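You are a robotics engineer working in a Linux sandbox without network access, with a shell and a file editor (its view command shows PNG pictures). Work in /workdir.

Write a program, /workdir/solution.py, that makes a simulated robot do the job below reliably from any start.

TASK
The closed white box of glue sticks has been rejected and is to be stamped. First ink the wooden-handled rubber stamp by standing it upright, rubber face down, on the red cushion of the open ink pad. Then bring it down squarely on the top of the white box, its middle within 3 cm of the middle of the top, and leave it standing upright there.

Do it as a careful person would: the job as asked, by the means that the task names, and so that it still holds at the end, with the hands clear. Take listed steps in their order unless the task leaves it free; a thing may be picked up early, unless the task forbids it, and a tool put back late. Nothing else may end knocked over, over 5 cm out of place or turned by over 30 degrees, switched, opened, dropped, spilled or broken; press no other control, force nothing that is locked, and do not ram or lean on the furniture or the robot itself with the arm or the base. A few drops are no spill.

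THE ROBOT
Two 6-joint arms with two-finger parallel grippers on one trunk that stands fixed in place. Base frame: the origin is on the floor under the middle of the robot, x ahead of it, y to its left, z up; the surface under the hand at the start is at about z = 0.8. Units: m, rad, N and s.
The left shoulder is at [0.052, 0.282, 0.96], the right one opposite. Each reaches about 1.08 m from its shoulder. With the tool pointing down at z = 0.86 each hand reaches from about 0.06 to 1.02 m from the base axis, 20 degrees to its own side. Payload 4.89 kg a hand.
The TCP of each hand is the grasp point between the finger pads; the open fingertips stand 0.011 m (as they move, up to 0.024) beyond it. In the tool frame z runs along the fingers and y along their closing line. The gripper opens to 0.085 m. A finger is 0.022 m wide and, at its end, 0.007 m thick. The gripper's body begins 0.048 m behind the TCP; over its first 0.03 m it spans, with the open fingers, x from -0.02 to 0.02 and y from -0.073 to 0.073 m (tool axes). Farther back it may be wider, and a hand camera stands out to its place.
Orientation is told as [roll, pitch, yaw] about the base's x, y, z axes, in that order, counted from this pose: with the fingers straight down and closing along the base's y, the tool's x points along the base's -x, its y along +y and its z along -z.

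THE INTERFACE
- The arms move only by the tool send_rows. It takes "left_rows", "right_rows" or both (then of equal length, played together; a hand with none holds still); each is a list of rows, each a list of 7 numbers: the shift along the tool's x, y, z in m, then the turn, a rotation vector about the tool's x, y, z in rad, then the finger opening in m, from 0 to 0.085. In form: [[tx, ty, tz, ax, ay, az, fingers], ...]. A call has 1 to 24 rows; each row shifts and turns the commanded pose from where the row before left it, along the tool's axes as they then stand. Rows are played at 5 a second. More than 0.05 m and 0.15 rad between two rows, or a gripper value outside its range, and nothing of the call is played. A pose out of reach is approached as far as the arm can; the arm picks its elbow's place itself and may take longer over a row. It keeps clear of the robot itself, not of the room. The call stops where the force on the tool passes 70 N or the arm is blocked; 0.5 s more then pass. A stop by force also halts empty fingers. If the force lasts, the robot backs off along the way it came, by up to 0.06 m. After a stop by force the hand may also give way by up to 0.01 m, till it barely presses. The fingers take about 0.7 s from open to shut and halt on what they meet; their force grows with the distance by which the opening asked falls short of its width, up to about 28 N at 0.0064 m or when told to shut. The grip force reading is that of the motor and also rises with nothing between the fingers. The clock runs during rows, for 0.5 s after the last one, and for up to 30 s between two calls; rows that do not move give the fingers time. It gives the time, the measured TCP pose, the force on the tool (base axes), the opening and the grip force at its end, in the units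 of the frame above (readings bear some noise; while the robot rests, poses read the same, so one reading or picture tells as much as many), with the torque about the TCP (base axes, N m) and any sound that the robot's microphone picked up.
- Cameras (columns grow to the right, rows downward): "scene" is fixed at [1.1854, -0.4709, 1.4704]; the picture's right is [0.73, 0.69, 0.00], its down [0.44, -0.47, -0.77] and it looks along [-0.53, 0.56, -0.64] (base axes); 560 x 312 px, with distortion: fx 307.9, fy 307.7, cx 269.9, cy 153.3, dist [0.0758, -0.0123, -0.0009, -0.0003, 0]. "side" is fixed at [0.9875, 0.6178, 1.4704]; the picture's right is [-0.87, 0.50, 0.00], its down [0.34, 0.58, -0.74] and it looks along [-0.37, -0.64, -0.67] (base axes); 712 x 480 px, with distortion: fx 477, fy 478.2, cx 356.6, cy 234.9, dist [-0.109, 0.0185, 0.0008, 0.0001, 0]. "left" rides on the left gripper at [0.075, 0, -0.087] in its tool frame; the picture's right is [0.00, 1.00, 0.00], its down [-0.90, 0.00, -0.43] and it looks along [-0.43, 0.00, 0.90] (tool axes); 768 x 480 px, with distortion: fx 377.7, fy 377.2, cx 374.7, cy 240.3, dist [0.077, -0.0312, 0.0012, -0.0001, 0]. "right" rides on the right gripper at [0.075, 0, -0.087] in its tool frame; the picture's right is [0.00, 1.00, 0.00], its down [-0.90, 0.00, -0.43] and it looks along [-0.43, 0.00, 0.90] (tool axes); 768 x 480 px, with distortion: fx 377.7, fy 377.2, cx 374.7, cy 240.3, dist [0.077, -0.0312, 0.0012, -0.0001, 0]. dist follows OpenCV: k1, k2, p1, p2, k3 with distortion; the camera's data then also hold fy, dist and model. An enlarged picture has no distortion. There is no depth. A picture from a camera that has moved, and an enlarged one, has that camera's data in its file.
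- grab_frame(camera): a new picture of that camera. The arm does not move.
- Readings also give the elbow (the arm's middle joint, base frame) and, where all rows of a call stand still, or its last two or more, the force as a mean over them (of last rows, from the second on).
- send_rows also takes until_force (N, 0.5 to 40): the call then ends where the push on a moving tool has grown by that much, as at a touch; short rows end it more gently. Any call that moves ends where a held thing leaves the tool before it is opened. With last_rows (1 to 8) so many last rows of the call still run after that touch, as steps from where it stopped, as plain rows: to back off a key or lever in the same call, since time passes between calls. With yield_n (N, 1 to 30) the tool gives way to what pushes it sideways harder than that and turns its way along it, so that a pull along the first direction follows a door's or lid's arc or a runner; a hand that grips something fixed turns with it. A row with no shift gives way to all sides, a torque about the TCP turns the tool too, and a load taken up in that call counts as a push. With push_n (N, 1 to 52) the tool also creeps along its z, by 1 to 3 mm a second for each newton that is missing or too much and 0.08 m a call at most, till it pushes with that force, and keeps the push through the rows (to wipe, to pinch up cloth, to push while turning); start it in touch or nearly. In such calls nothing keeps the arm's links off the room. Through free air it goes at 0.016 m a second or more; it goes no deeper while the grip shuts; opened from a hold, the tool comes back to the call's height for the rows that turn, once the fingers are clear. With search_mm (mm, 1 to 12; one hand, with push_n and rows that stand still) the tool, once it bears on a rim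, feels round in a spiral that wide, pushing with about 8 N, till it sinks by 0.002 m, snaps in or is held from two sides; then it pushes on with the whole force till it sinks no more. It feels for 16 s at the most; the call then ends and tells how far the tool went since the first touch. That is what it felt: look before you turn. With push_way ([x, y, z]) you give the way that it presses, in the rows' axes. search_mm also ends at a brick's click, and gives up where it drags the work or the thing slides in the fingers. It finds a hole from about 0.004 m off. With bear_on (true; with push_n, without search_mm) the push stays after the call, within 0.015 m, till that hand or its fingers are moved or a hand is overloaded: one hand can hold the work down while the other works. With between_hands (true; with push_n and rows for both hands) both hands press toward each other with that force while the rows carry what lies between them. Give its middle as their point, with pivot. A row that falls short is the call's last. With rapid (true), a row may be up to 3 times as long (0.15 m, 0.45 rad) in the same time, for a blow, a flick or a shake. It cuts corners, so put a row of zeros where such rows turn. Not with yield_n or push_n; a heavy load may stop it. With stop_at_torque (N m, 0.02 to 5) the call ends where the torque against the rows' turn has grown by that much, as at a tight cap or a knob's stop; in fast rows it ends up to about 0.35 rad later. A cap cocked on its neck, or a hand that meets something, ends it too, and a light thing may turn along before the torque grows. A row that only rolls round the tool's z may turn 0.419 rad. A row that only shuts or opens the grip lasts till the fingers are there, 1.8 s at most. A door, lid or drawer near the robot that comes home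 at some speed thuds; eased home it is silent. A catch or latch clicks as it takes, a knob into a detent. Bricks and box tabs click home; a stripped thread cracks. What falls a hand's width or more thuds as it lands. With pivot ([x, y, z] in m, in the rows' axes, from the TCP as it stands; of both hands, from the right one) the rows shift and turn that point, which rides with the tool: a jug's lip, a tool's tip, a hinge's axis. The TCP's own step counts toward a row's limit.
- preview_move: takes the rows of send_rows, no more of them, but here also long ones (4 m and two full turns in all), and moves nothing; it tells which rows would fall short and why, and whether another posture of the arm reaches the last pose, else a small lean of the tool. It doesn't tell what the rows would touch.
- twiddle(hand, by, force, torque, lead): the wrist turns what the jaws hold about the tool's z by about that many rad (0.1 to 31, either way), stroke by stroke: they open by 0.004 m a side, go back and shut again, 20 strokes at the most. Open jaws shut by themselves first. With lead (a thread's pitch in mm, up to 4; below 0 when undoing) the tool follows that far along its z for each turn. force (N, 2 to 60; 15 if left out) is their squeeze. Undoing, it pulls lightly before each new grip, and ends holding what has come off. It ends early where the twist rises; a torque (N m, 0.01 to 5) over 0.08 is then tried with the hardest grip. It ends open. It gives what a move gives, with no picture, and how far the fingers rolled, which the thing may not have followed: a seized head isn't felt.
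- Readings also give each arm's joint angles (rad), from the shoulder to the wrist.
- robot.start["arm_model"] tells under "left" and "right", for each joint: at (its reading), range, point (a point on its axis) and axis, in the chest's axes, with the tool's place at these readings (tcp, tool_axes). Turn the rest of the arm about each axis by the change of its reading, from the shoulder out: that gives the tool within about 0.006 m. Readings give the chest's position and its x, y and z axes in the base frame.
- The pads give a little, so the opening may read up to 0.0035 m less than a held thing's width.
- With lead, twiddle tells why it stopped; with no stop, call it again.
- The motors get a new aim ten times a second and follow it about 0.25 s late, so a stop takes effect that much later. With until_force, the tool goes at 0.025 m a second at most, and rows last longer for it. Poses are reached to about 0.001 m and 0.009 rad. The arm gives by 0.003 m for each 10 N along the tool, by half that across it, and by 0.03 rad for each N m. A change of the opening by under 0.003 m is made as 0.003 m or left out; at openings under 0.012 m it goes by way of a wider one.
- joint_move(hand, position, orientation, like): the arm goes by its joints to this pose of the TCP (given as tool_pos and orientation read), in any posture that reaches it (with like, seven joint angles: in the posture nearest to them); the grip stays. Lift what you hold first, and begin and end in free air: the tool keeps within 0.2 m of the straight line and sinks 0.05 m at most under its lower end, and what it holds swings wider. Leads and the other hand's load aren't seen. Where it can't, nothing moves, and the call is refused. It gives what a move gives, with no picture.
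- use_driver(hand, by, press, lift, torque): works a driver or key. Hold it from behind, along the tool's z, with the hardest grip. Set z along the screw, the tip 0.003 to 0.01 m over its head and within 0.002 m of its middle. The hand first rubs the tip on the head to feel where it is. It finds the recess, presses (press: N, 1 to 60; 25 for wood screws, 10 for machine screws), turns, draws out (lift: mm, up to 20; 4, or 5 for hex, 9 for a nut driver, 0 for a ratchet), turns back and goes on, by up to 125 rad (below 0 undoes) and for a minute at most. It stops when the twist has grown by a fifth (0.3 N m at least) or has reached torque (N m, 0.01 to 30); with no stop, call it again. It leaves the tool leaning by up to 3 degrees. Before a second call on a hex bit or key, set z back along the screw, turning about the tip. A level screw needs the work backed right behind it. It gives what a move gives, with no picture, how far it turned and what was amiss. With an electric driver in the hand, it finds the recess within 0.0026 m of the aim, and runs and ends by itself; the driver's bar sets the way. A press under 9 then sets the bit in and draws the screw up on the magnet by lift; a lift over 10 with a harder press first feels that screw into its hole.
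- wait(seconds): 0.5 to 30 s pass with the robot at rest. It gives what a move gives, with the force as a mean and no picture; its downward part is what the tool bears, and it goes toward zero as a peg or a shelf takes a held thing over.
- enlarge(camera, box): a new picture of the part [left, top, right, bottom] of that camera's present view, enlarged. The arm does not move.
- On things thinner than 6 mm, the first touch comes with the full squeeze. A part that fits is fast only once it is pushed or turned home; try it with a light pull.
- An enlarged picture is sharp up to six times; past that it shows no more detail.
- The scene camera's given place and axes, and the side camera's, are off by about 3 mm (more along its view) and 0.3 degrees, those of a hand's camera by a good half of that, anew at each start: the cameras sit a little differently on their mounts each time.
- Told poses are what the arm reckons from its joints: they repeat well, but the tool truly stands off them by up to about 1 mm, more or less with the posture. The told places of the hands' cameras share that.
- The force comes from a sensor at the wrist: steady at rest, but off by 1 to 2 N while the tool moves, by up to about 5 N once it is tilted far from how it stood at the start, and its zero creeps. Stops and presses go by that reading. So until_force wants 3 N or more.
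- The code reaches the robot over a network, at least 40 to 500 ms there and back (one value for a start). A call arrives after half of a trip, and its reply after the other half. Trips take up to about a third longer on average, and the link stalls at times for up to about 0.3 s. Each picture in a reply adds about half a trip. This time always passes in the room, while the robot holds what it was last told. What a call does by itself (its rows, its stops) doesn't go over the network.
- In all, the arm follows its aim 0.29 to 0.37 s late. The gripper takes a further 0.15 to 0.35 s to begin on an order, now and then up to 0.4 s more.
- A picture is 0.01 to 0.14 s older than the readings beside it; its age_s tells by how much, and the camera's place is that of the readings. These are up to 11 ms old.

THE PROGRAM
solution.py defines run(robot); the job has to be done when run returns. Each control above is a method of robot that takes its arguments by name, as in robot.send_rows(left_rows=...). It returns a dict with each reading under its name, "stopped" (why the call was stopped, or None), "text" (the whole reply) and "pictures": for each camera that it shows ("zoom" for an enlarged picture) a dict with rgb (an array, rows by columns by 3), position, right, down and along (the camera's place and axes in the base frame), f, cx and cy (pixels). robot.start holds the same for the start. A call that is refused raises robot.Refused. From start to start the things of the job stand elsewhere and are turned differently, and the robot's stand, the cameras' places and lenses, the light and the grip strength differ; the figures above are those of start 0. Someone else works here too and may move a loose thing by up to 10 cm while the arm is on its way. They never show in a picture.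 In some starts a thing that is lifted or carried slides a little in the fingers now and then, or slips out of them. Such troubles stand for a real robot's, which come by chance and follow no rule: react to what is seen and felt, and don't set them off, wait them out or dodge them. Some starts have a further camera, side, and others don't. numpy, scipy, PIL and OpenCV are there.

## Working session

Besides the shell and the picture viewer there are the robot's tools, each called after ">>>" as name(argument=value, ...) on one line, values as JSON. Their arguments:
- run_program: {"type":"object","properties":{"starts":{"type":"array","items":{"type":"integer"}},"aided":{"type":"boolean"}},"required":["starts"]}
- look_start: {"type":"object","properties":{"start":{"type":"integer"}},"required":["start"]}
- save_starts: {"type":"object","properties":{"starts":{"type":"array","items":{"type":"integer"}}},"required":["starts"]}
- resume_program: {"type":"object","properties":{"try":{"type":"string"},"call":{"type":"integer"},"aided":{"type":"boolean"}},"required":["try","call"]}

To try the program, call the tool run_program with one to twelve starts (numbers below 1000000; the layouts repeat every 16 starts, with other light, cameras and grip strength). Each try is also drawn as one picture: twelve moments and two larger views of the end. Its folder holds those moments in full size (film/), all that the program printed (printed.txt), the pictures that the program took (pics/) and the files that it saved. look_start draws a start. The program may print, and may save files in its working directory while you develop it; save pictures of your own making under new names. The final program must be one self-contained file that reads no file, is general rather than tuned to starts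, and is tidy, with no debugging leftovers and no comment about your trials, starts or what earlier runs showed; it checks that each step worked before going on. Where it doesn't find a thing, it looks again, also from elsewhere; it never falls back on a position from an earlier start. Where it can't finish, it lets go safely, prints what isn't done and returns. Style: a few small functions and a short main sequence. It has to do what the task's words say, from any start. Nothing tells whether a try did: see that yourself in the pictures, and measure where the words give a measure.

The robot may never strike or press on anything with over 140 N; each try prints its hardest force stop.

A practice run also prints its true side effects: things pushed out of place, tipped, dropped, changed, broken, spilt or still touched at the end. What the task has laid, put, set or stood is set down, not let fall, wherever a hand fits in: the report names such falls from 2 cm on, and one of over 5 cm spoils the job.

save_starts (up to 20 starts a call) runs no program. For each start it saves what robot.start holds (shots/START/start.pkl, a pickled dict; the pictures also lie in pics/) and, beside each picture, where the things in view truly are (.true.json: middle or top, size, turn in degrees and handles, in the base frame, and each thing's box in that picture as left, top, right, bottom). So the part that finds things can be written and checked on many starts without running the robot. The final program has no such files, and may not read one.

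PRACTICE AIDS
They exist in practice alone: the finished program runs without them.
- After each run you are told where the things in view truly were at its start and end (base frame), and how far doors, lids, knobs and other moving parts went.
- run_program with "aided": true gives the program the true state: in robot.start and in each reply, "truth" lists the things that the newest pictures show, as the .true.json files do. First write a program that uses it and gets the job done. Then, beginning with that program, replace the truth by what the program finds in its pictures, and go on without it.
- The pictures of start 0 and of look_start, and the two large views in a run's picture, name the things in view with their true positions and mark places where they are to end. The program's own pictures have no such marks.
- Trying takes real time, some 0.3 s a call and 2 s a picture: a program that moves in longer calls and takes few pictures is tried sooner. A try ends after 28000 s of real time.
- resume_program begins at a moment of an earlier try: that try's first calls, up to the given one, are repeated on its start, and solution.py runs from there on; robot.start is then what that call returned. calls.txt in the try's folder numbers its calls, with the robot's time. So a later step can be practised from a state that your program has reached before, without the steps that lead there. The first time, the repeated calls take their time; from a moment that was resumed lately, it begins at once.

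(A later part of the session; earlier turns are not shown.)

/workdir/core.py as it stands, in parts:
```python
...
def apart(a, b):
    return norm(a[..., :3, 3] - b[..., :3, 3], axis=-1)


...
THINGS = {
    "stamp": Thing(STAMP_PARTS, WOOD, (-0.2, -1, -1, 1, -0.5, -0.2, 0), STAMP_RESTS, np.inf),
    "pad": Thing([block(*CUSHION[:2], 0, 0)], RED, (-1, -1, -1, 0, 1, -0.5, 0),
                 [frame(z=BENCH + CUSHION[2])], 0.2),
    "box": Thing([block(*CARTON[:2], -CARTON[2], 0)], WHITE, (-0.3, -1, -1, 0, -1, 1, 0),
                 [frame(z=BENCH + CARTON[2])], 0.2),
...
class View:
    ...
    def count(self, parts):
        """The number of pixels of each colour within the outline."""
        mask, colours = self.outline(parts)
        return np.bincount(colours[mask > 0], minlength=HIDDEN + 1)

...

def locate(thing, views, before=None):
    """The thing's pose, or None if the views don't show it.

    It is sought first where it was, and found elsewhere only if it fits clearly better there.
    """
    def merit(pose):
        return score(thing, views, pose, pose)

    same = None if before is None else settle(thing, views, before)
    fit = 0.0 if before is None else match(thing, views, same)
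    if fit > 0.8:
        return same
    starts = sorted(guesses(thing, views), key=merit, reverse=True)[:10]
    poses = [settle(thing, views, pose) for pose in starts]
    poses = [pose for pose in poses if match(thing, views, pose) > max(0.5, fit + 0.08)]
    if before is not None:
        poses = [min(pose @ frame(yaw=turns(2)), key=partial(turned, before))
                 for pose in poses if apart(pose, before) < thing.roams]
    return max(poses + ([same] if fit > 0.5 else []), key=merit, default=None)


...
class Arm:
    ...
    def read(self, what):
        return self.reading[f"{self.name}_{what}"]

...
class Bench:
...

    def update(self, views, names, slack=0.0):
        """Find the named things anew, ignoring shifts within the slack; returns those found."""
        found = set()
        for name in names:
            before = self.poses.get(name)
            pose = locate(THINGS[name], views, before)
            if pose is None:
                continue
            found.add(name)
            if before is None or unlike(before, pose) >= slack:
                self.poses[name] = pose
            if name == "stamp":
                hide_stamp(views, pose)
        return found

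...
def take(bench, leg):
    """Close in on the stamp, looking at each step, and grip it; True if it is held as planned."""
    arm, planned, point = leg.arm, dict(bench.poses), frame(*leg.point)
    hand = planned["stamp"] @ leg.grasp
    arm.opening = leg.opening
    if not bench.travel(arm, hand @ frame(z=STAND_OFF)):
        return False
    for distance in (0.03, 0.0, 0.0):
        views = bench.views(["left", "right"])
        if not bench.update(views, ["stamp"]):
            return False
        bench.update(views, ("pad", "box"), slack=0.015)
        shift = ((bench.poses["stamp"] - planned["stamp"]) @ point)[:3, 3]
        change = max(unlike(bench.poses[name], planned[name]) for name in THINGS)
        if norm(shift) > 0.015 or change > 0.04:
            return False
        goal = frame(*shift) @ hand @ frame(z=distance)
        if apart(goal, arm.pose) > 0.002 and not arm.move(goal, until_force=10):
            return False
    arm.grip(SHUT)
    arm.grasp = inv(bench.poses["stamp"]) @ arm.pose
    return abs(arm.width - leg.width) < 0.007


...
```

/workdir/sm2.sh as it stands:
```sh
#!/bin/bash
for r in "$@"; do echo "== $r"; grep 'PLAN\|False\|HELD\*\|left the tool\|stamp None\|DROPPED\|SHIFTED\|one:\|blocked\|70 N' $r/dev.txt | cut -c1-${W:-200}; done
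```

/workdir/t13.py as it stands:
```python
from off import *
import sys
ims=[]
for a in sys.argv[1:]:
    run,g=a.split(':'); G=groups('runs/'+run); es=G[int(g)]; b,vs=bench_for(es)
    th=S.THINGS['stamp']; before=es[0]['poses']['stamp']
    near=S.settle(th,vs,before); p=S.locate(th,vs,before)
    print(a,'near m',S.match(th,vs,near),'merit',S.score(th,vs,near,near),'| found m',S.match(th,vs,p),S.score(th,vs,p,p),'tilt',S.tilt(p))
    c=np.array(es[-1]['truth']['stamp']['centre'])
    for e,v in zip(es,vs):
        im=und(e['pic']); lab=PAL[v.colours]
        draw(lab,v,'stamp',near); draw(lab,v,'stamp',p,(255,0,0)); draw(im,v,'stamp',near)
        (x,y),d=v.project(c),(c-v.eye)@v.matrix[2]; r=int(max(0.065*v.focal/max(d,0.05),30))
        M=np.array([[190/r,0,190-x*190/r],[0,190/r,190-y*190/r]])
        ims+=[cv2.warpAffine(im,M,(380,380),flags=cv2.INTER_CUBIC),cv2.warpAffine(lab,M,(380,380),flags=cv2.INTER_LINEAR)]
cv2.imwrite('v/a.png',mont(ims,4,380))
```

>>> run_program(starts=[4828,4844,4860,4876,4826,4842,4858,3210], aided=true)

```text
start 4828: the program ran to its end; ended at 92 s after 62 calls; force stops 0; side effects: none; picture: runs/017_start4828/film.png
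truly, at the start (base frame, m): rubber stamp middle [0.897, 0.213, 0.839], turned -90.0 degrees; despatch pad top [1.091, 0.181, 0.814], turned 107.0 degrees; inner box middle [0.958, -0.147, 0.83], turned -86.0 degrees
truly, at the end (base frame, m): rubber stamp middle [0.949, -0.138, 0.899], turned -114.0 degrees; despatch pad top [1.091, 0.181, 0.814], turned 107.0 degrees; inner box middle [0.958, -0.147, 0.83], turned -86.0 degrees; glue stick middle [0.882, 0.43, 0.852], turned 66.0 degrees; glue stick middle [0.89, 0.375, 0.852], turned 66.0 degrees; glue stick middle [0.844, 0.54, 0.852], turned 75.0 degrees; inner box middle [0.87, -0.45, 0.83], turned -91.0 degrees
truly, parts that move: boxing table second drawer slides from 0 (shut) to 330 (open) mm: -0 at the start, -0 to -0 on the way, -0 at the end
Done: the stamp is inked and stands on the white box.

start 4844: the program ran to its end; ended at 132 s after 78 calls; force stops 0; side effects: none; picture: runs/017_start4844/film.png
truly, at the start (base frame, m): rubber stamp middle [0.897, 0.213, 0.839], turned -90.0 degrees; despatch pad top [1.091, 0.181, 0.814], turned 107.0 degrees; inner box middle [0.958, -0.147, 0.83], turned -86.0 degrees; glue stick middle [0.882, 0.43, 0.852], turned 66.0 degrees; glue stick middle [0.89, 0.375, 0.852], turned 66.0 degrees
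truly, at the end (base frame, m): rubber stamp middle [0.949, -0.137, 0.899], turned -87.0 degrees; despatch pad top [1.091, 0.181, 0.814], turned 107.0 degrees; inner box middle [0.958, -0.147, 0.83], turned -86.0 degrees; glue stick middle [0.882, 0.43, 0.852], turned 66.0 degrees; glue stick middle [0.89, 0.375, 0.852], turned 66.0 degrees; glue stick middle [0.844, 0.54, 0.852], turned 75.0 degrees; glue stick middle [0.899, 0.485, 0.852], turned 27.0 degrees; inner box middle [0.87, -0.45, 0.83], turned -91.0 degrees
truly, parts that move: boxing table second drawer slides from 0 (shut) to 330 (open) mm: -0 at the start, -0 to -0 on the way, -0 at the end
Done: the stamp is inked and stands on the white box.

start 4860: the program ran to its end; ended at 106 s after 62 calls; force stops 0; side effects: none; picture: runs/017_start4860/film.png
truly, at the start (base frame, m): rubber stamp middle [0.897, 0.213, 0.839], turned -90.0 degrees; despatch pad top [1.091, 0.181, 0.814], turned 107.0 degrees; inner box middle [0.958, -0.147, 0.83], turned -86.0 degrees
truly, at the end (base frame, m): rubber stamp middle [0.949, -0.138, 0.899], turned -116.0 degrees; despatch pad top [1.091, 0.181, 0.814], turned 107.0 degrees; inner box middle [0.958, -0.147, 0.83], turned -86.0 degrees; glue stick middle [0.882, 0.43, 0.852], turned 66.0 degrees; glue stick middle [0.89, 0.375, 0.852], turned 66.0 degrees; glue stick middle [0.844, 0.54, 0.852], turned 75.0 degrees; inner box middle [0.87, -0.45, 0.83], turned -91.0 degrees; glue stick middle [0.899, 0.485, 0.852], turned 27.0 degrees
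truly, parts that move: boxing table second drawer slides from 0 (shut) to 330 (open) mm: -0 at the start, -0 to -0 on the way, -0 at the end
Done: the stamp is inked and stands on the white box.

start 4876: the program ran to its end; ended at 110 s after 62 calls; force stops 0; side effects: none; picture: runs/017_start4876/film.png
truly, at the start (base frame, m): rubber stamp middle [0.897, 0.213, 0.839], turned -90.0 degrees; despatch pad top [1.091, 0.181, 0.814], turned 107.0 degrees; inner box middle [0.958, -0.147, 0.83], turned -86.0 degrees
truly, at the end (base frame, m): rubber stamp middle [0.953, -0.138, 0.899], turned -134.0 degrees; despatch pad top [1.091, 0.181, 0.814], turned 107.0 degrees; inner box middle [0.958, -0.147, 0.83], turned -86.0 degrees; glue stick middle [0.882, 0.43, 0.852], turned 66.0 degrees; glue stick middle [0.89, 0.375, 0.852], turned 66.0 degrees; glue stick middle [0.844, 0.54, 0.852], turned 75.0 degrees; inner box middle [0.87, -0.45, 0.83], turned -91.0 degrees
truly, parts that move: boxing table second drawer slides from 0 (shut) to 330 (open) mm: -0 at the start, -0 to -0 on the way, -0 at the end
Done: the stamp is inked and stands on the white box.

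start 4826: the program ran to its end; ended at 110 s after 63 calls; force stops 0; side effects: none; picture: runs/017_start4826/film.png
truly, at the start (base frame, m): rubber stamp middle [1.088, 0.215, 0.839], turned -90.0 degrees; despatch pad top [0.956, 0.022, 0.814], turned -65.0 degrees; inner box middle [0.987, -0.141, 0.83], turned -161.0 degrees; glue stick middle [0.89, 0.375, 0.852], turned 66.0 degrees; glue stick middle [0.882, 0.43, 0.852], turned 66.0 degrees; glue stick middle [0.844, 0.54, 0.852], turned 75.0 degrees; glue stick middle [0.899, 0.485, 0.852], turned 27.0 degrees; glue stick middle [0.858, 0.595, 0.852], turned 75.0 degrees
truly, at the end (base frame, m): rubber stamp middle [0.987, -0.141, 0.899], turned -70.0 degrees; despatch pad top [0.956, 0.022, 0.814], turned -65.0 degrees; inner box middle [0.987, -0.141, 0.83], turned -161.0 degrees; glue stick middle [0.882, 0.43, 0.852], turned 66.0 degrees; glue stick middle [0.89, 0.375, 0.852], turned 66.0 degrees; glue stick middle [0.844, 0.54, 0.852], turned 75.0 degrees; inner box middle [0.87, -0.45, 0.83], turned -91.0 degrees; glue stick middle [0.899, 0.485, 0.852], turned 27.0 degrees
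truly, parts that move: boxing table second drawer slides from 0 (shut) to 330 (open) mm: -0 at the start, -0 to -0 on the way, -0 at the end
Done: the stamp is inked and stands on the white box.

start 4842: the program ran to its end; ended at 90 s after 60 calls; force stops 0; side effects: none; picture: runs/017_start4842/film.png
truly, at the start (base frame, m): rubber stamp middle [1.088, 0.215, 0.839], turned -90.0 degrees; despatch pad top [0.956, 0.022, 0.814], turned -65.0 degrees; inner box middle [0.987, -0.141, 0.83], turned -161.0 degrees; inner box middle [0.87, -0.45, 0.83], turned -91.0 degrees
truly, at the end (base frame, m): rubber stamp middle [0.985, -0.143, 0.899], turned -71.0 degrees; despatch pad top [0.956, 0.022, 0.814], turned -65.0 degrees; inner box middle [0.987, -0.141, 0.83], turned -161.0 degrees; glue stick middle [0.882, 0.43, 0.852], turned 66.0 degrees; glue stick middle [0.89, 0.375, 0.852], turned 66.0 degrees; glue stick middle [0.844, 0.54, 0.852], turned 75.0 degrees; inner box middle [0.87, -0.45, 0.83], turned -91.0 degrees
truly, parts that move: boxing table second drawer slides from 0 (shut) to 330 (open) mm: -0 at the start, -0 to -0 on the way, -0 at the end
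Done: the stamp is inked and stands on the white box.

start 4858: the program ran to its end; ended at 89 s after 64 calls; force stops 0; side effects: none; picture: runs/017_start4858/film.png
truly, at the start (base frame, m): rubber stamp middle [1.088, 0.215, 0.839], turned -90.0 degrees; despatch pad top [0.956, 0.022, 0.814], turned -65.0 degrees; inner box middle [0.987, -0.141, 0.83], turned -161.0 degrees; inner box middle [0.87, -0.45, 0.83], turned -91.0 degrees
truly, at the end (base frame, m): rubber stamp middle [0.987, -0.141, 0.899], turned -55.0 degrees; despatch pad top [0.956, 0.022, 0.814], turned -65.0 degrees; inner box middle [0.987, -0.141, 0.83], turned -161.0 degrees; glue stick middle [0.882, 0.43, 0.852], turned 66.0 degrees; glue stick middle [0.89, 0.375, 0.852], turned 66.0 degrees; glue stick middle [0.844, 0.54, 0.852], turned 75.0 degrees; inner box middle [0.87, -0.45, 0.83], turned -91.0 degrees
truly, parts that move: boxing table second drawer slides from 0 (shut) to 330 (open) mm: -0 at the start, -0 to -0 on the way, -0 at the end
Done: the stamp is inked and stands on the white box.

start 3210: the program ran to its end; ended at 97 s after 64 calls; force stops 0; side effects: none; picture: runs/017_start3210/film.png
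truly, at the start (base frame, m): rubber stamp middle [1.088, 0.215, 0.839], turned -90.0 degrees; despatch pad top [0.956, 0.022, 0.814], turned -65.0 degrees; inner box middle [0.987, -0.141, 0.83], turned -160.0 degrees; glue stick middle [0.89, 0.375, 0.852], turned 66.0 degrees; glue stick middle [0.882, 0.43, 0.852], turned 66.0 degrees; glue stick middle [0.844, 0.54, 0.852], turned 75.0 degrees; glue stick middle [0.898, 0.485, 0.852], turned 27.0 degrees
truly, at the end (base frame, m): rubber stamp middle [0.985, -0.143, 0.899], turned -71.0 degrees; despatch pad top [0.956, 0.022, 0.814], turned -65.0 degrees; inner box middle [0.987, -0.141, 0.83], turned -161.0 degrees; glue stick middle [0.882, 0.43, 0.852], turned 66.0 degrees; glue stick middle [0.89, 0.375, 0.852], turned 66.0 degrees; glue stick middle [0.844, 0.54, 0.852], turned 75.0 degrees; glue stick middle [0.898, 0.485, 0.852], turned 27.0 degrees; inner box middle [0.87, -0.45, 0.83], turned -91.0 degrees
truly, parts that move: boxing table second drawer slides from 0 (shut) to 330 (open) mm: -0 at the start, -0 to -0 on the way, -0 at the end
Done: the stamp is inked and stands on the white box.
```

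```bash
cd /workdir && W=230 ./sm2.sh runs/017*; grep -h STICKS runs/017*/dev.txt | sort | uniq -c; cut -c1-190 runs/017_start4844/dev.txt | grep -v ' pad   (\| box   (' | sed -n 18,60p
```

```text
== runs/017_start3210
PLAN pad stage 0 left hold (0, 0, 0.061) 0.032 cost 3.73 pick [ 1.087  0.216  0.86   0.    -0.654 -0.262] put [ 0.954  0.02   0.874  0.    -0.654  0.207] slack [0.007 0.046] room [0.016 0.046] 0.0s
PLAN box stage 0 right hold (0, 0, 0.061) 0.032 cost 1.19 pick [ 0.957  0.017  0.874  0.    -0.524  0.524] put [ 0.988 -0.141  0.92   0.    -0.524  0.509] slack [0.034 0.055] room [0.045 0.045] 0.2s
Done: the stamp is inked and stands on the white box.
== runs/017_start4826
PLAN pad stage 0 left hold (0, 0, 0.061) 0.032 cost 3.42 pick [ 1.085  0.215  0.86   0.    -0.654 -0.262] put [ 0.952  0.021  0.874 -0.    -0.654  0.142] slack [0.009 0.053] room [0.017 0.046] 0.0s
   g5 HELD* (0.9521 0.0139 0.8467 yaw 112.7 tilt 7.2) m=0.91 (0.74) ERR [-1.1 -0.4  1.4] mm yaw 0.7 truetilt 9 | prior ERR [ 3.   2.6 -1.4] mm yaw 1.6 truetilt 9
PLAN box stage 0 right hold (0, 0, 0.061) 0.031 cost 1.19 pick [ 0.955  0.02   0.874  0.    -0.524  0.524] put [ 0.985 -0.141  0.92   0.    -0.524  0.531] slack [0.035 0.058] room [0.045 0.045] 0.2s
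Done: the stamp is inked and stands on the white box.
== runs/017_start4828
PLAN pad stage 0 left hold (0, 0, 0.061) 0.032 cost 4.92 pick [ 0.893  0.214  0.86  -0.    -0.654 -0.524] put [ 1.077  0.187  0.874 -0.    -0.654 -0.326] slack [0.195 0.01 ] room [0.02 0.03] 0.1s
   g5 HELD* (1.0802 0.1843 0.8417 yaw 104.3 tilt 1.5) m=0.91 (0.84) ERR [ 0.8 -0.9 -2.3] mm yaw 1.3 truetilt 2 | prior ERR [-0.   1.1 -1.1] mm yaw 4.4 truetilt 2
PLAN box stage 0 left hold (0, 0, 0.061) 0.031 cost 5.26 pick [ 1.074  0.185  0.874  0.    -0.873  0.262] put [ 0.948 -0.138  0.92   0.    -0.873 -0.496] slack [0.014 0.028] room [0.021 0.046] 0.0s
   g12 HELD* (0.9498 -0.1406 0.8880 yaw 61.2 tilt 3.6) m=0.94 (0.81) ERR [ 4.1 -2.3 -3.1] mm yaw -1.8 truetilt 0 | prior ERR [ 2.8 -0.6 -0.4] mm yaw 0.3 truetilt 0
Done: the stamp is inked and stands on the white box.
== runs/017_start4842
PLAN pad stage 0 left hold (0, 0, 0.061) 0.032 cost 3.24 pick [ 1.083  0.212  0.86  -0.    -0.611 -0.262] put [ 0.953  0.021  0.874  0.    -0.611  0.16 ] slack [0.003 0.045] room [0.025 0.045] 0.0s
   g5 HELD* (0.9572 0.0177 0.8436 yaw 114.2 tilt 2.2) m=0.93 (0.85) ERR [ 0.9 -0.8 -1.4] mm yaw 2.2 truetilt 4 | prior ERR [ 0.1  1.6 -1.3] mm yaw 1.9 truetilt 4
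PLAN box stage 0 right hold (0, 0, 0.061) 0.031 cost 1.17 pick [ 0.953  0.02   0.873 -0.    -0.48   0.524] put [ 0.984 -0.143  0.919  0.    -0.48   0.542] slack [0.028 0.05 ] room [0.045 0.045] 0.2s
Done: the stamp is inked and stands on the white box.
== runs/017_start4844
PLAN pad stage 0 left hold (0, 0, 0.061) 0.032 cost 4.49 pick [ 0.893  0.213  0.86   0.    -0.698 -0.524] put [ 1.079  0.188  0.874 -0.    -0.698 -0.209] slack [0.2   0.014] room [0.02  0.022] 0.1s
PLAN box stage 0 left hold (0, 0, 0.061) 0.031 cost 5.30 pick [ 1.077  0.187  0.874  0.    -0.916  0.262] put [ 0.948 -0.137  0.92   0.    -0.916 -0.448] slack [0.014 0.031] room [0.023 0.044] 0.0s
STEP take False
PLAN box stage 0 left hold (0, 0, 0.061) 0.031 cost 6.31 pick [ 1.079  0.189  0.874 -0.    -0.742 -0.262] put [ 0.948 -0.138  0.92   0.    -0.742 -0.471] slack [0.02  0.012] room [0.013 0.046] 0.0s
   g16 HELD* (0.9501 -0.1402 0.8894 yaw 91.2 tilt 1.7) m=0.95 (0.89) ERR [ 2.2 -3.1 -1.6] mm yaw 0.2 truetilt 1 | prior ERR [ 2.  -1.9 -0.4] mm yaw 2.4 truetilt 1
Done: the stamp is inked and stands on the white box.
== runs/017_start4858
PLAN pad stage 0 left hold (0, 0, 0.061) 0.032 cost 3.48 pick [ 1.087  0.219  0.86   0.    -0.654 -0.262] put [ 0.952  0.024  0.874  0.    -0.654  0.142] slack [0.007 0.054] room [0.018 0.046] 0.0s
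PLAN box stage 0 right hold (0, 0, 0.061) 0.032 cost 1.17 pick [ 0.954  0.022  0.874  0.    -0.524  0.524] put [ 0.987 -0.141  0.92   0.    -0.524  0.373] slack [0.035 0.058] room [0.045 0.045] 0.2s
Done: the stamp is inked and stands on the white box.
== runs/017_start4860
PLAN pad stage 0 left hold (0, 0, 0.061) 0.032 cost 4.56 pick [ 0.894  0.217  0.86   0.    -0.698 -0.785] put [ 1.078  0.189  0.874  0.    -0.698 -0.431] slack [0.186 0.013] room [0.025 0.023] 0.1s
PLAN box stage 0 left hold (0, 0, 0.061) 0.031 cost 5.53 pick [ 1.076  0.187  0.874  0.    -0.873  0.262] put [ 0.948 -0.136  0.92   0.    -0.873 -0.524] slack [0.012 0.029] room [0.018 0.046] 0.0s
   g12 HELD* (0.9540 -0.1400 0.8882 yaw 62.0 tilt 1.6) m=0.94 (0.87) ERR [ 2.9 -1.6 -1.8] mm yaw -1.0 truetilt 0 | prior ERR [ 1.  -0.3  0.6] mm yaw 0.3 truetilt 0
Done: the stamp is inked and stands on the white box.
== runs/017_start4876
PLAN pad stage 0 left hold (0, 0, 0.061) 0.032 cost 4.87 pick [ 0.894  0.216  0.86  -0.    -0.698 -0.785] put [ 1.079  0.187  0.874  0.    -0.698 -0.451] slack [0.186 0.012] room [0.02  0.023] 0.1s
   g5 HELD* (1.0791 0.1807 0.8451 yaw -73.3 tilt 4.7) m=0.92 (0.79) ERR [-0.5 -1.1 -0. ] mm yaw 1.7 truetilt 5 | prior ERR [ 0.2  0.9 -1.7] mm yaw 2.4 truetilt 5
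PLAN box stage 0 left hold (0, 0, 0.061) 0.031 cost 6.13 pick [ 1.077  0.187  0.874  0.    -0.873  0.262] put [ 0.951 -0.138  0.92   0.    -0.873 -0.686] slack [0.011 0.026] room [0.015 0.046] 0.0s
   g12 HELD* (0.9512 -0.1445 0.8891 yaw -126.9 tilt 5.8) m=0.95 (0.74) ERR [ 3.  -3.5 -1.1] mm yaw 3.1 truetilt 6 | prior ERR [ 3.4 -0.9 -0.4] mm yaw -1.0 truetilt 6
Done: the stamp is inked and stands on the white box.
      1 STICKS [([0.844, 0.54, 0.852], 75.0), ([0.899, 0.485, 0.852], 27.0)]
      2 STICKS [([0.858, 0.595, 0.852], 75.0), ([0.874, 0.65, 0.852], 30.0)]
      1 STICKS [([0.858, 0.595, 0.852], 75.0)]
      1 STICKS [([0.882, 0.43, 0.852], 66.0), ([0.89, 0.375, 0.852], 66.0), ([0.844, 0.54, 0.852], 75.0), ([0.899, 0.485, 0.852], 27.0)]
      4 STICKS [([0.882, 0.43, 0.852], 66.0), ([0.89, 0.375, 0.852], 66.0), ([0.844, 0.54, 0.852], 75.0)]
      1 STICKS [([0.882, 0.43, 0.852], 66.0), ([0.89, 0.375, 0.852], 66.0)]
      1 STICKS [([0.89, 0.375, 0.852], 66.0), ([0.882, 0.43, 0.852], 66.0), ([0.844, 0.54, 0.852], 75.0), ([0.898, 0.485, 0.852], 27.0)]
      1 STICKS [([0.89, 0.375, 0.852], 66.0), ([0.882, 0.43, 0.852], 66.0), ([0.844, 0.54, 0.852], 75.0), ([0.899, 0.485, 0.852], 27.0), ([0.858, 0.595, 0.852], 75.0)]
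      2 STICKS [([0.899, 0.485, 0.852], 27.0), ([0.858, 0.595, 0.852], 75.0), ([0.874, 0.65, 0.852], 30.0)]
      2 STICKS [([0.899, 0.485, 0.852], 27.0), ([0.858, 0.595, 0.852], 75.0)]
  #20 t=34.0 l n=4  pos [1.0767, 0.1892, 0.8904] ori [-0.004, -0.703, -0.218] F [-2.1, 0.6, -0.2] w 0.0308 el 0.40 j6 -0.11  Q [0.072, 1.314, 0.0, 0.401, 2.414, 1.473, -0.112]
   g6 HELD  (1.0828 0.1863 0.8291 yaw 107.4 tilt 0.1) m=0.89 (0.88) ERR [ 0.7 -2.6 -0.9] mm yaw 0.4 truetilt 1 
  #23 t=39.1 l n=23 {'until_force': 4} pos [1.077, 0.1897, 0.875] ori [-0.004, -0.703, -0.218] F [-2.0, 0.6, 1.2] w 0.0308 el 0.41 j6 -0.11 stopped in row 17 (left hand): the force on the to
STEP touch True
   g7 HELD  (1.0844 0.1863 0.8141 yaw 108.2 tilt 1.0) m=0.88 (0.87) ERR [ 3.1 -3.7  0.1] mm yaw 1.2 truetilt 0 
STEP put True
  #26 t=42.2 l n=6 {'push_n': 8.0} pos [1.0771, 0.1893, 0.8748] ori [0.003, -0.709, -0.222] F [-2.9, 1.1, 7.5] w 0.0308 el 0.41 j6 -0.11  Q [0.072, 1.332, 0.0, 0.412, 2.447, 1.477, -0.113]
STEP press True
  #27 t=44.8 l n=2  pos [1.077, 0.1893, 0.8748] ori [0.003, -0.709, -0.222] F [-2.1, 0.9, 0.6] w 0.0605 el 0.41 j6 -0.11  Q [0.072, 1.33, 0.0, 0.415, 2.449, 1.477, -0.113]
  #28 t=47.3 l n=8  pos [1.0264, 0.201, 0.9307] ori [0.004, -0.702, -0.222] F [-2.4, 0.7, 0.0] w 0.0605 el 0.80 j6 -0.12  Q [0.063, 1.066, 0.0, 0.799, 2.56, 1.471, -0.122]
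  #29 t=52.5 l n=20  pos [0.6608, 0.3802, 1.2205] ori [-0.009, -0.518, -0.743] F [-0.5, 0.0, -0.1] w 0.0605 el 1.49 j6 -1.03  Q [-0.346, 0.023, 0.0, 1.494, 1.766, 1.112, -1.033]
   g8 stamp (1.0826 0.1880 0.8140 yaw 104.8 tilt 0.0) m=0.81 0.0s ERR [ 0.6 -1.   0. ] mm yaw -2.2 truetilt 0
STEP stands_on True
PLAN box stage 0 left hold (0, 0, 0.061) 0.031 cost 5.30 pick [ 1.077  0.187  0.874  0.    -0.916  0.262] put [ 0.948 -0.137  0.92   0.    -0.916 -0.448] slack [0.014 0.031] room [0.023 0.04
  #34 t=59.9 l n=21  pos [1.0168, 0.1702, 0.9241] ori [0.004, -0.92, 0.258] F [-3.2, 0.8, -0.1] w 0.0605 el 0.81 j6 0.30  Q [0.208, 1.14, 0.0, 0.805, 2.808, 1.939, 0.297]
   g9 stamp (1.0853 0.1881 0.8140 yaw 104.7 tilt 0.0) m=0.83 0.0s ERR [ 3.3 -0.9  0. ] mm yaw -2.3 truetilt 0
  #37 t=64.2 l n=8 {'until_force': 10} pos [1.0566, 0.1806, 0.8928] ori [-0.007, -0.913, 0.267] F [-3.7, 0.5, -0.2] w 0.0605 el 0.56 j6 0.29  Q [0.185, 1.299, 0.0, 0.557, 2.719, 1.916, 0.288
   g10 stamp (1.0874 0.1884 0.8140 yaw 105.6 tilt 0.0) m=0.79 1.1s ERR [ 5.4 -0.6  0. ] mm yaw -1.4 truetilt 0
  #40 t=68.7 l n=6 {'until_force': 10} pos [1.0812, 0.1868, 0.8745] ori [0.005, -0.916, 0.256] F [-3.5, 1.0, 0.5] w 0.0605 el 0.30 j6 0.27  Q [0.175, 1.445, 0.0, 0.298, 2.613, 1.915, 0.274]
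   g11 stamp (1.1489 0.4061 0.8215 yaw -172.1 tilt 92.8) m=0.84 1.2s ERR [ 71.7 178.5 -33.4] mm yaw 80.9 truetilt 0
STEP take False
  #43 t=72.4 l n=2  pos [1.0812, 0.1868, 0.8747] ori [0.005, -0.918, 0.256] F [-3.4, 0.9, 0.4] w 0.0605 el 0.30 j6 0.27  Q [0.175, 1.445, 0.0, 0.3, 2.613, 1.915, 0.274]
  #44 t=74.9 l n=8  pos [1.0205, 0.1702, 0.9234] ori [0.005, -0.918, 0.258] F [-3.2, 1.1, -0.1] w 0.0605 el 0.78 j6 0.30  Q [0.208, 1.152, 0.0, 0.78, 2.793, 1.939, 0.297]
  #45 t=80.2 l n=21  pos [0.6589, 0.3797, 1.2186] ori [0.0, -0.525, -0.747] F [-1.0, 1.0, 0.1] w 0.0605 el 1.51 j6 -1.03  Q [-0.347, 0.012, 0.0, 1.513, 1.787, 1.108, -1.033]
   g12 stamp (1.0826 0.1884 0.8140 yaw 105.4 tilt 0.0) m=0.81 1.3s ERR [ 0.6 -0.6  0. ] mm yaw -1.6 truetilt 0
PLAN box stage 0 left hold (0, 0, 0.061) 0.031 cost 6.31 pick [ 1.079  0.189  0.874 -0.    -0.742 -0.262] put [ 0.948 -0.138  0.92   0.    -0.742 -0.471] slack [0.02  0.012] room [0.013 0.04
  #50 t=88.7 l n=20  pos [1.026, 0.2033, 0.9322] ori [0.003, -0.742, -0.267] F [-2.4, 1.2, 0.8] w 0.0605 el 0.84 j6 -0.16  Q [0.051, 1.056, 0.0, 0.841, 2.628, 1.429, -0.161]
   g13 stamp (1.0846 0.1864 0.8140 yaw 101.8 tilt 0.0) m=0.87 0.0s ERR [ 2.6 -2.6  0. ] mm yaw -5.2 truetilt 0
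  #53 t=93.0 l n=8 {'until_force': 10} pos [1.0613, 0.1929, 0.8968] ori [0.003, -0.742, -0.267] F [-2.0, 1.0, -0.1] w 0.0605 el 0.61 j6 -0.15  Q [0.059, 1.218, 0.0, 0.607, 2.557, 1.435, -0.1
   g14 stamp (1.0837 0.1864 0.8140 yaw 106.5 tilt 0.0) m=0.87 0.0s ERR [ 1.7 -2.6  0. ] mm yaw -0.5 truetilt 0
  #56 t=96.3 l n=5 {'until_force': 10} pos [1.079, 0.187, 0.8744] ori [0.003, -0.74, -0.258] F [-2.2, 1.0, 0.7] w 0.0605 el 0.43 j6 -0.14  Q [0.066, 1.332, 0.0, 0.431, 2.494, 1.445, -0.141]
   g15 stamp (1.0842 0.1861 0.8140 yaw 108.2 tilt 0.0) m=0.83 0.0s ERR [ 2.2 -2.9  0. ] mm yaw 1.2 truetilt 0
  #59 t=98.9 l n=2  pos [1.079, 0.1871, 0.8746] ori [0.003, -0.74, -0.258] F [-2.4, 1.0, 0.8] w 0.0308 el 0.43 j6 -0.14  Q [0.066, 1.33, 0.0, 0.433, 2.496, 1.445, -0.141]
STEP take True
  #60 t=102.9 l n=14  pos [1.0277, 0.0606, 0.9506] ori [0.001, -0.738, -0.358] F [-1.9, 1.2, 0.2] w 0.0308 el 0.50 j6 -0.12  Q [0.201, 1.199, 0.0, 0.504, 2.435, 1.466, -0.117]
  #61 t=106.6 l n=14  pos [0.9464, -0.1366, 0.9512] ori [-0.005, -0.736, -0.511] F [-1.7, 1.0, -0.3] w 0.0308 el 0.33 j6 -0.07  Q [0.415, 1.285, 0.0, 0.326, 2.347, 1.501, -0.072]
   g16 HELD* (0.9501 -0.1402 0.8894 yaw 91.2 tilt 1.7) m=0.95 (0.89) ERR [ 2.2 -3.1 -1.6] mm yaw 0.2 truetilt 1 | prior ERR [ 2.  -1.9 -0.4] mm yaw 2.4 truetilt 1
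  #64 t=109.5 l n=5  pos [0.9462, -0.1366, 0.9365] ori [0.021, -0.764, -0.492] F [-1.9, 1.3, 0.3] w 0.0308 el 0.39 j6 -0.05  Q [0.428, 1.283, 0.0, 0.387, 2.436, 1.546, -0.047]
   g17 HELD  (0.9518 -0.1399 0.8750 yaw 93.5 tilt 0.2) m=0.97 (0.96) ERR [ 1.8 -3.  -1. ] mm yaw 0.5 truetilt 1 
   g17 pad   None m=0.00 0.0s 
  #67 t=114.6 l n=23 {'until_force': 4} pos [0.9465, -0.1367, 0.9205] ori [0.019, -0.764, -0.491] F [-2.0, 1.0, 0.7] w 0.0308 el 0.41 j6 -0.05 stopped in row 16 (left hand): the force on the
STEP touch True
   g18 HELD  (0.9510 -0.1385 0.8601 yaw 92.8 tilt 0.9) m=0.95 (0.93) ERR [ 0.7 -2.1  0.1] mm yaw -0.2 truetilt 1 
```

```bash
cd /workdir && python - <<'EOF'
s=open('core.py').read()
def rep(a,b,n=1):
    global s
    assert s.count(a)==n,(a,s.count(a))
    s=s.replace(a,b)
rep('def locate(thing, views, before=None):','def locate(thing, views, before=None, within=np.inf):')
rep('if apart(pose, before) < thing.roams]','if apart(pose, before) < min(thing.roams, within)]')
rep('def update(self, views, names, slack=0.0):','def update(self, views, names, slack=0.0, within=np.inf):')
rep('pose = locate(THINGS[name], views, before)','pose = locate(THINGS[name], views, before, within)')
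rep('if not bench.update(views, ["stamp"]):','if not bench.update(views, ["stamp"], within=0.12):')
open('core.py','w').write(s)
EOF
sed -i 's/p=S.locate(th,vs,before)/p=S.locate(th,vs,before,0.12)/' t13.py; python t13.py 017_start4844:11 017_start4844:10; rm benches.pkl; timeout 550 python mc.py | head
```

```text
017_start4844:11 near m 0.7368766745029941 merit 0.008636875779159277 | found m 0.7368766745029941 0.008636875779159277 tilt 1.4901161193847656e-08
017_start4844:10 near m 0.791432615302769 merit 0.009823135500347038 | found m 0.791432615302769 0.009823135500347038 tilt 1.4901161193847656e-08
Counter({'direct': 87, 'lying(0, 0, 0.061)': 39, 'lying(0, 0, 0.01)': 8, 'lying(-0.023, 0, 0.01)': 8, 'lying(0.023, 0, 0.01)': 6, 'upright': 1, 'FAIL': 1}) max t 0.8093974590301514
10 box [ 1.018 -0.045  0.816] knobdir -157 gap box 0.004 pad 0.006
```

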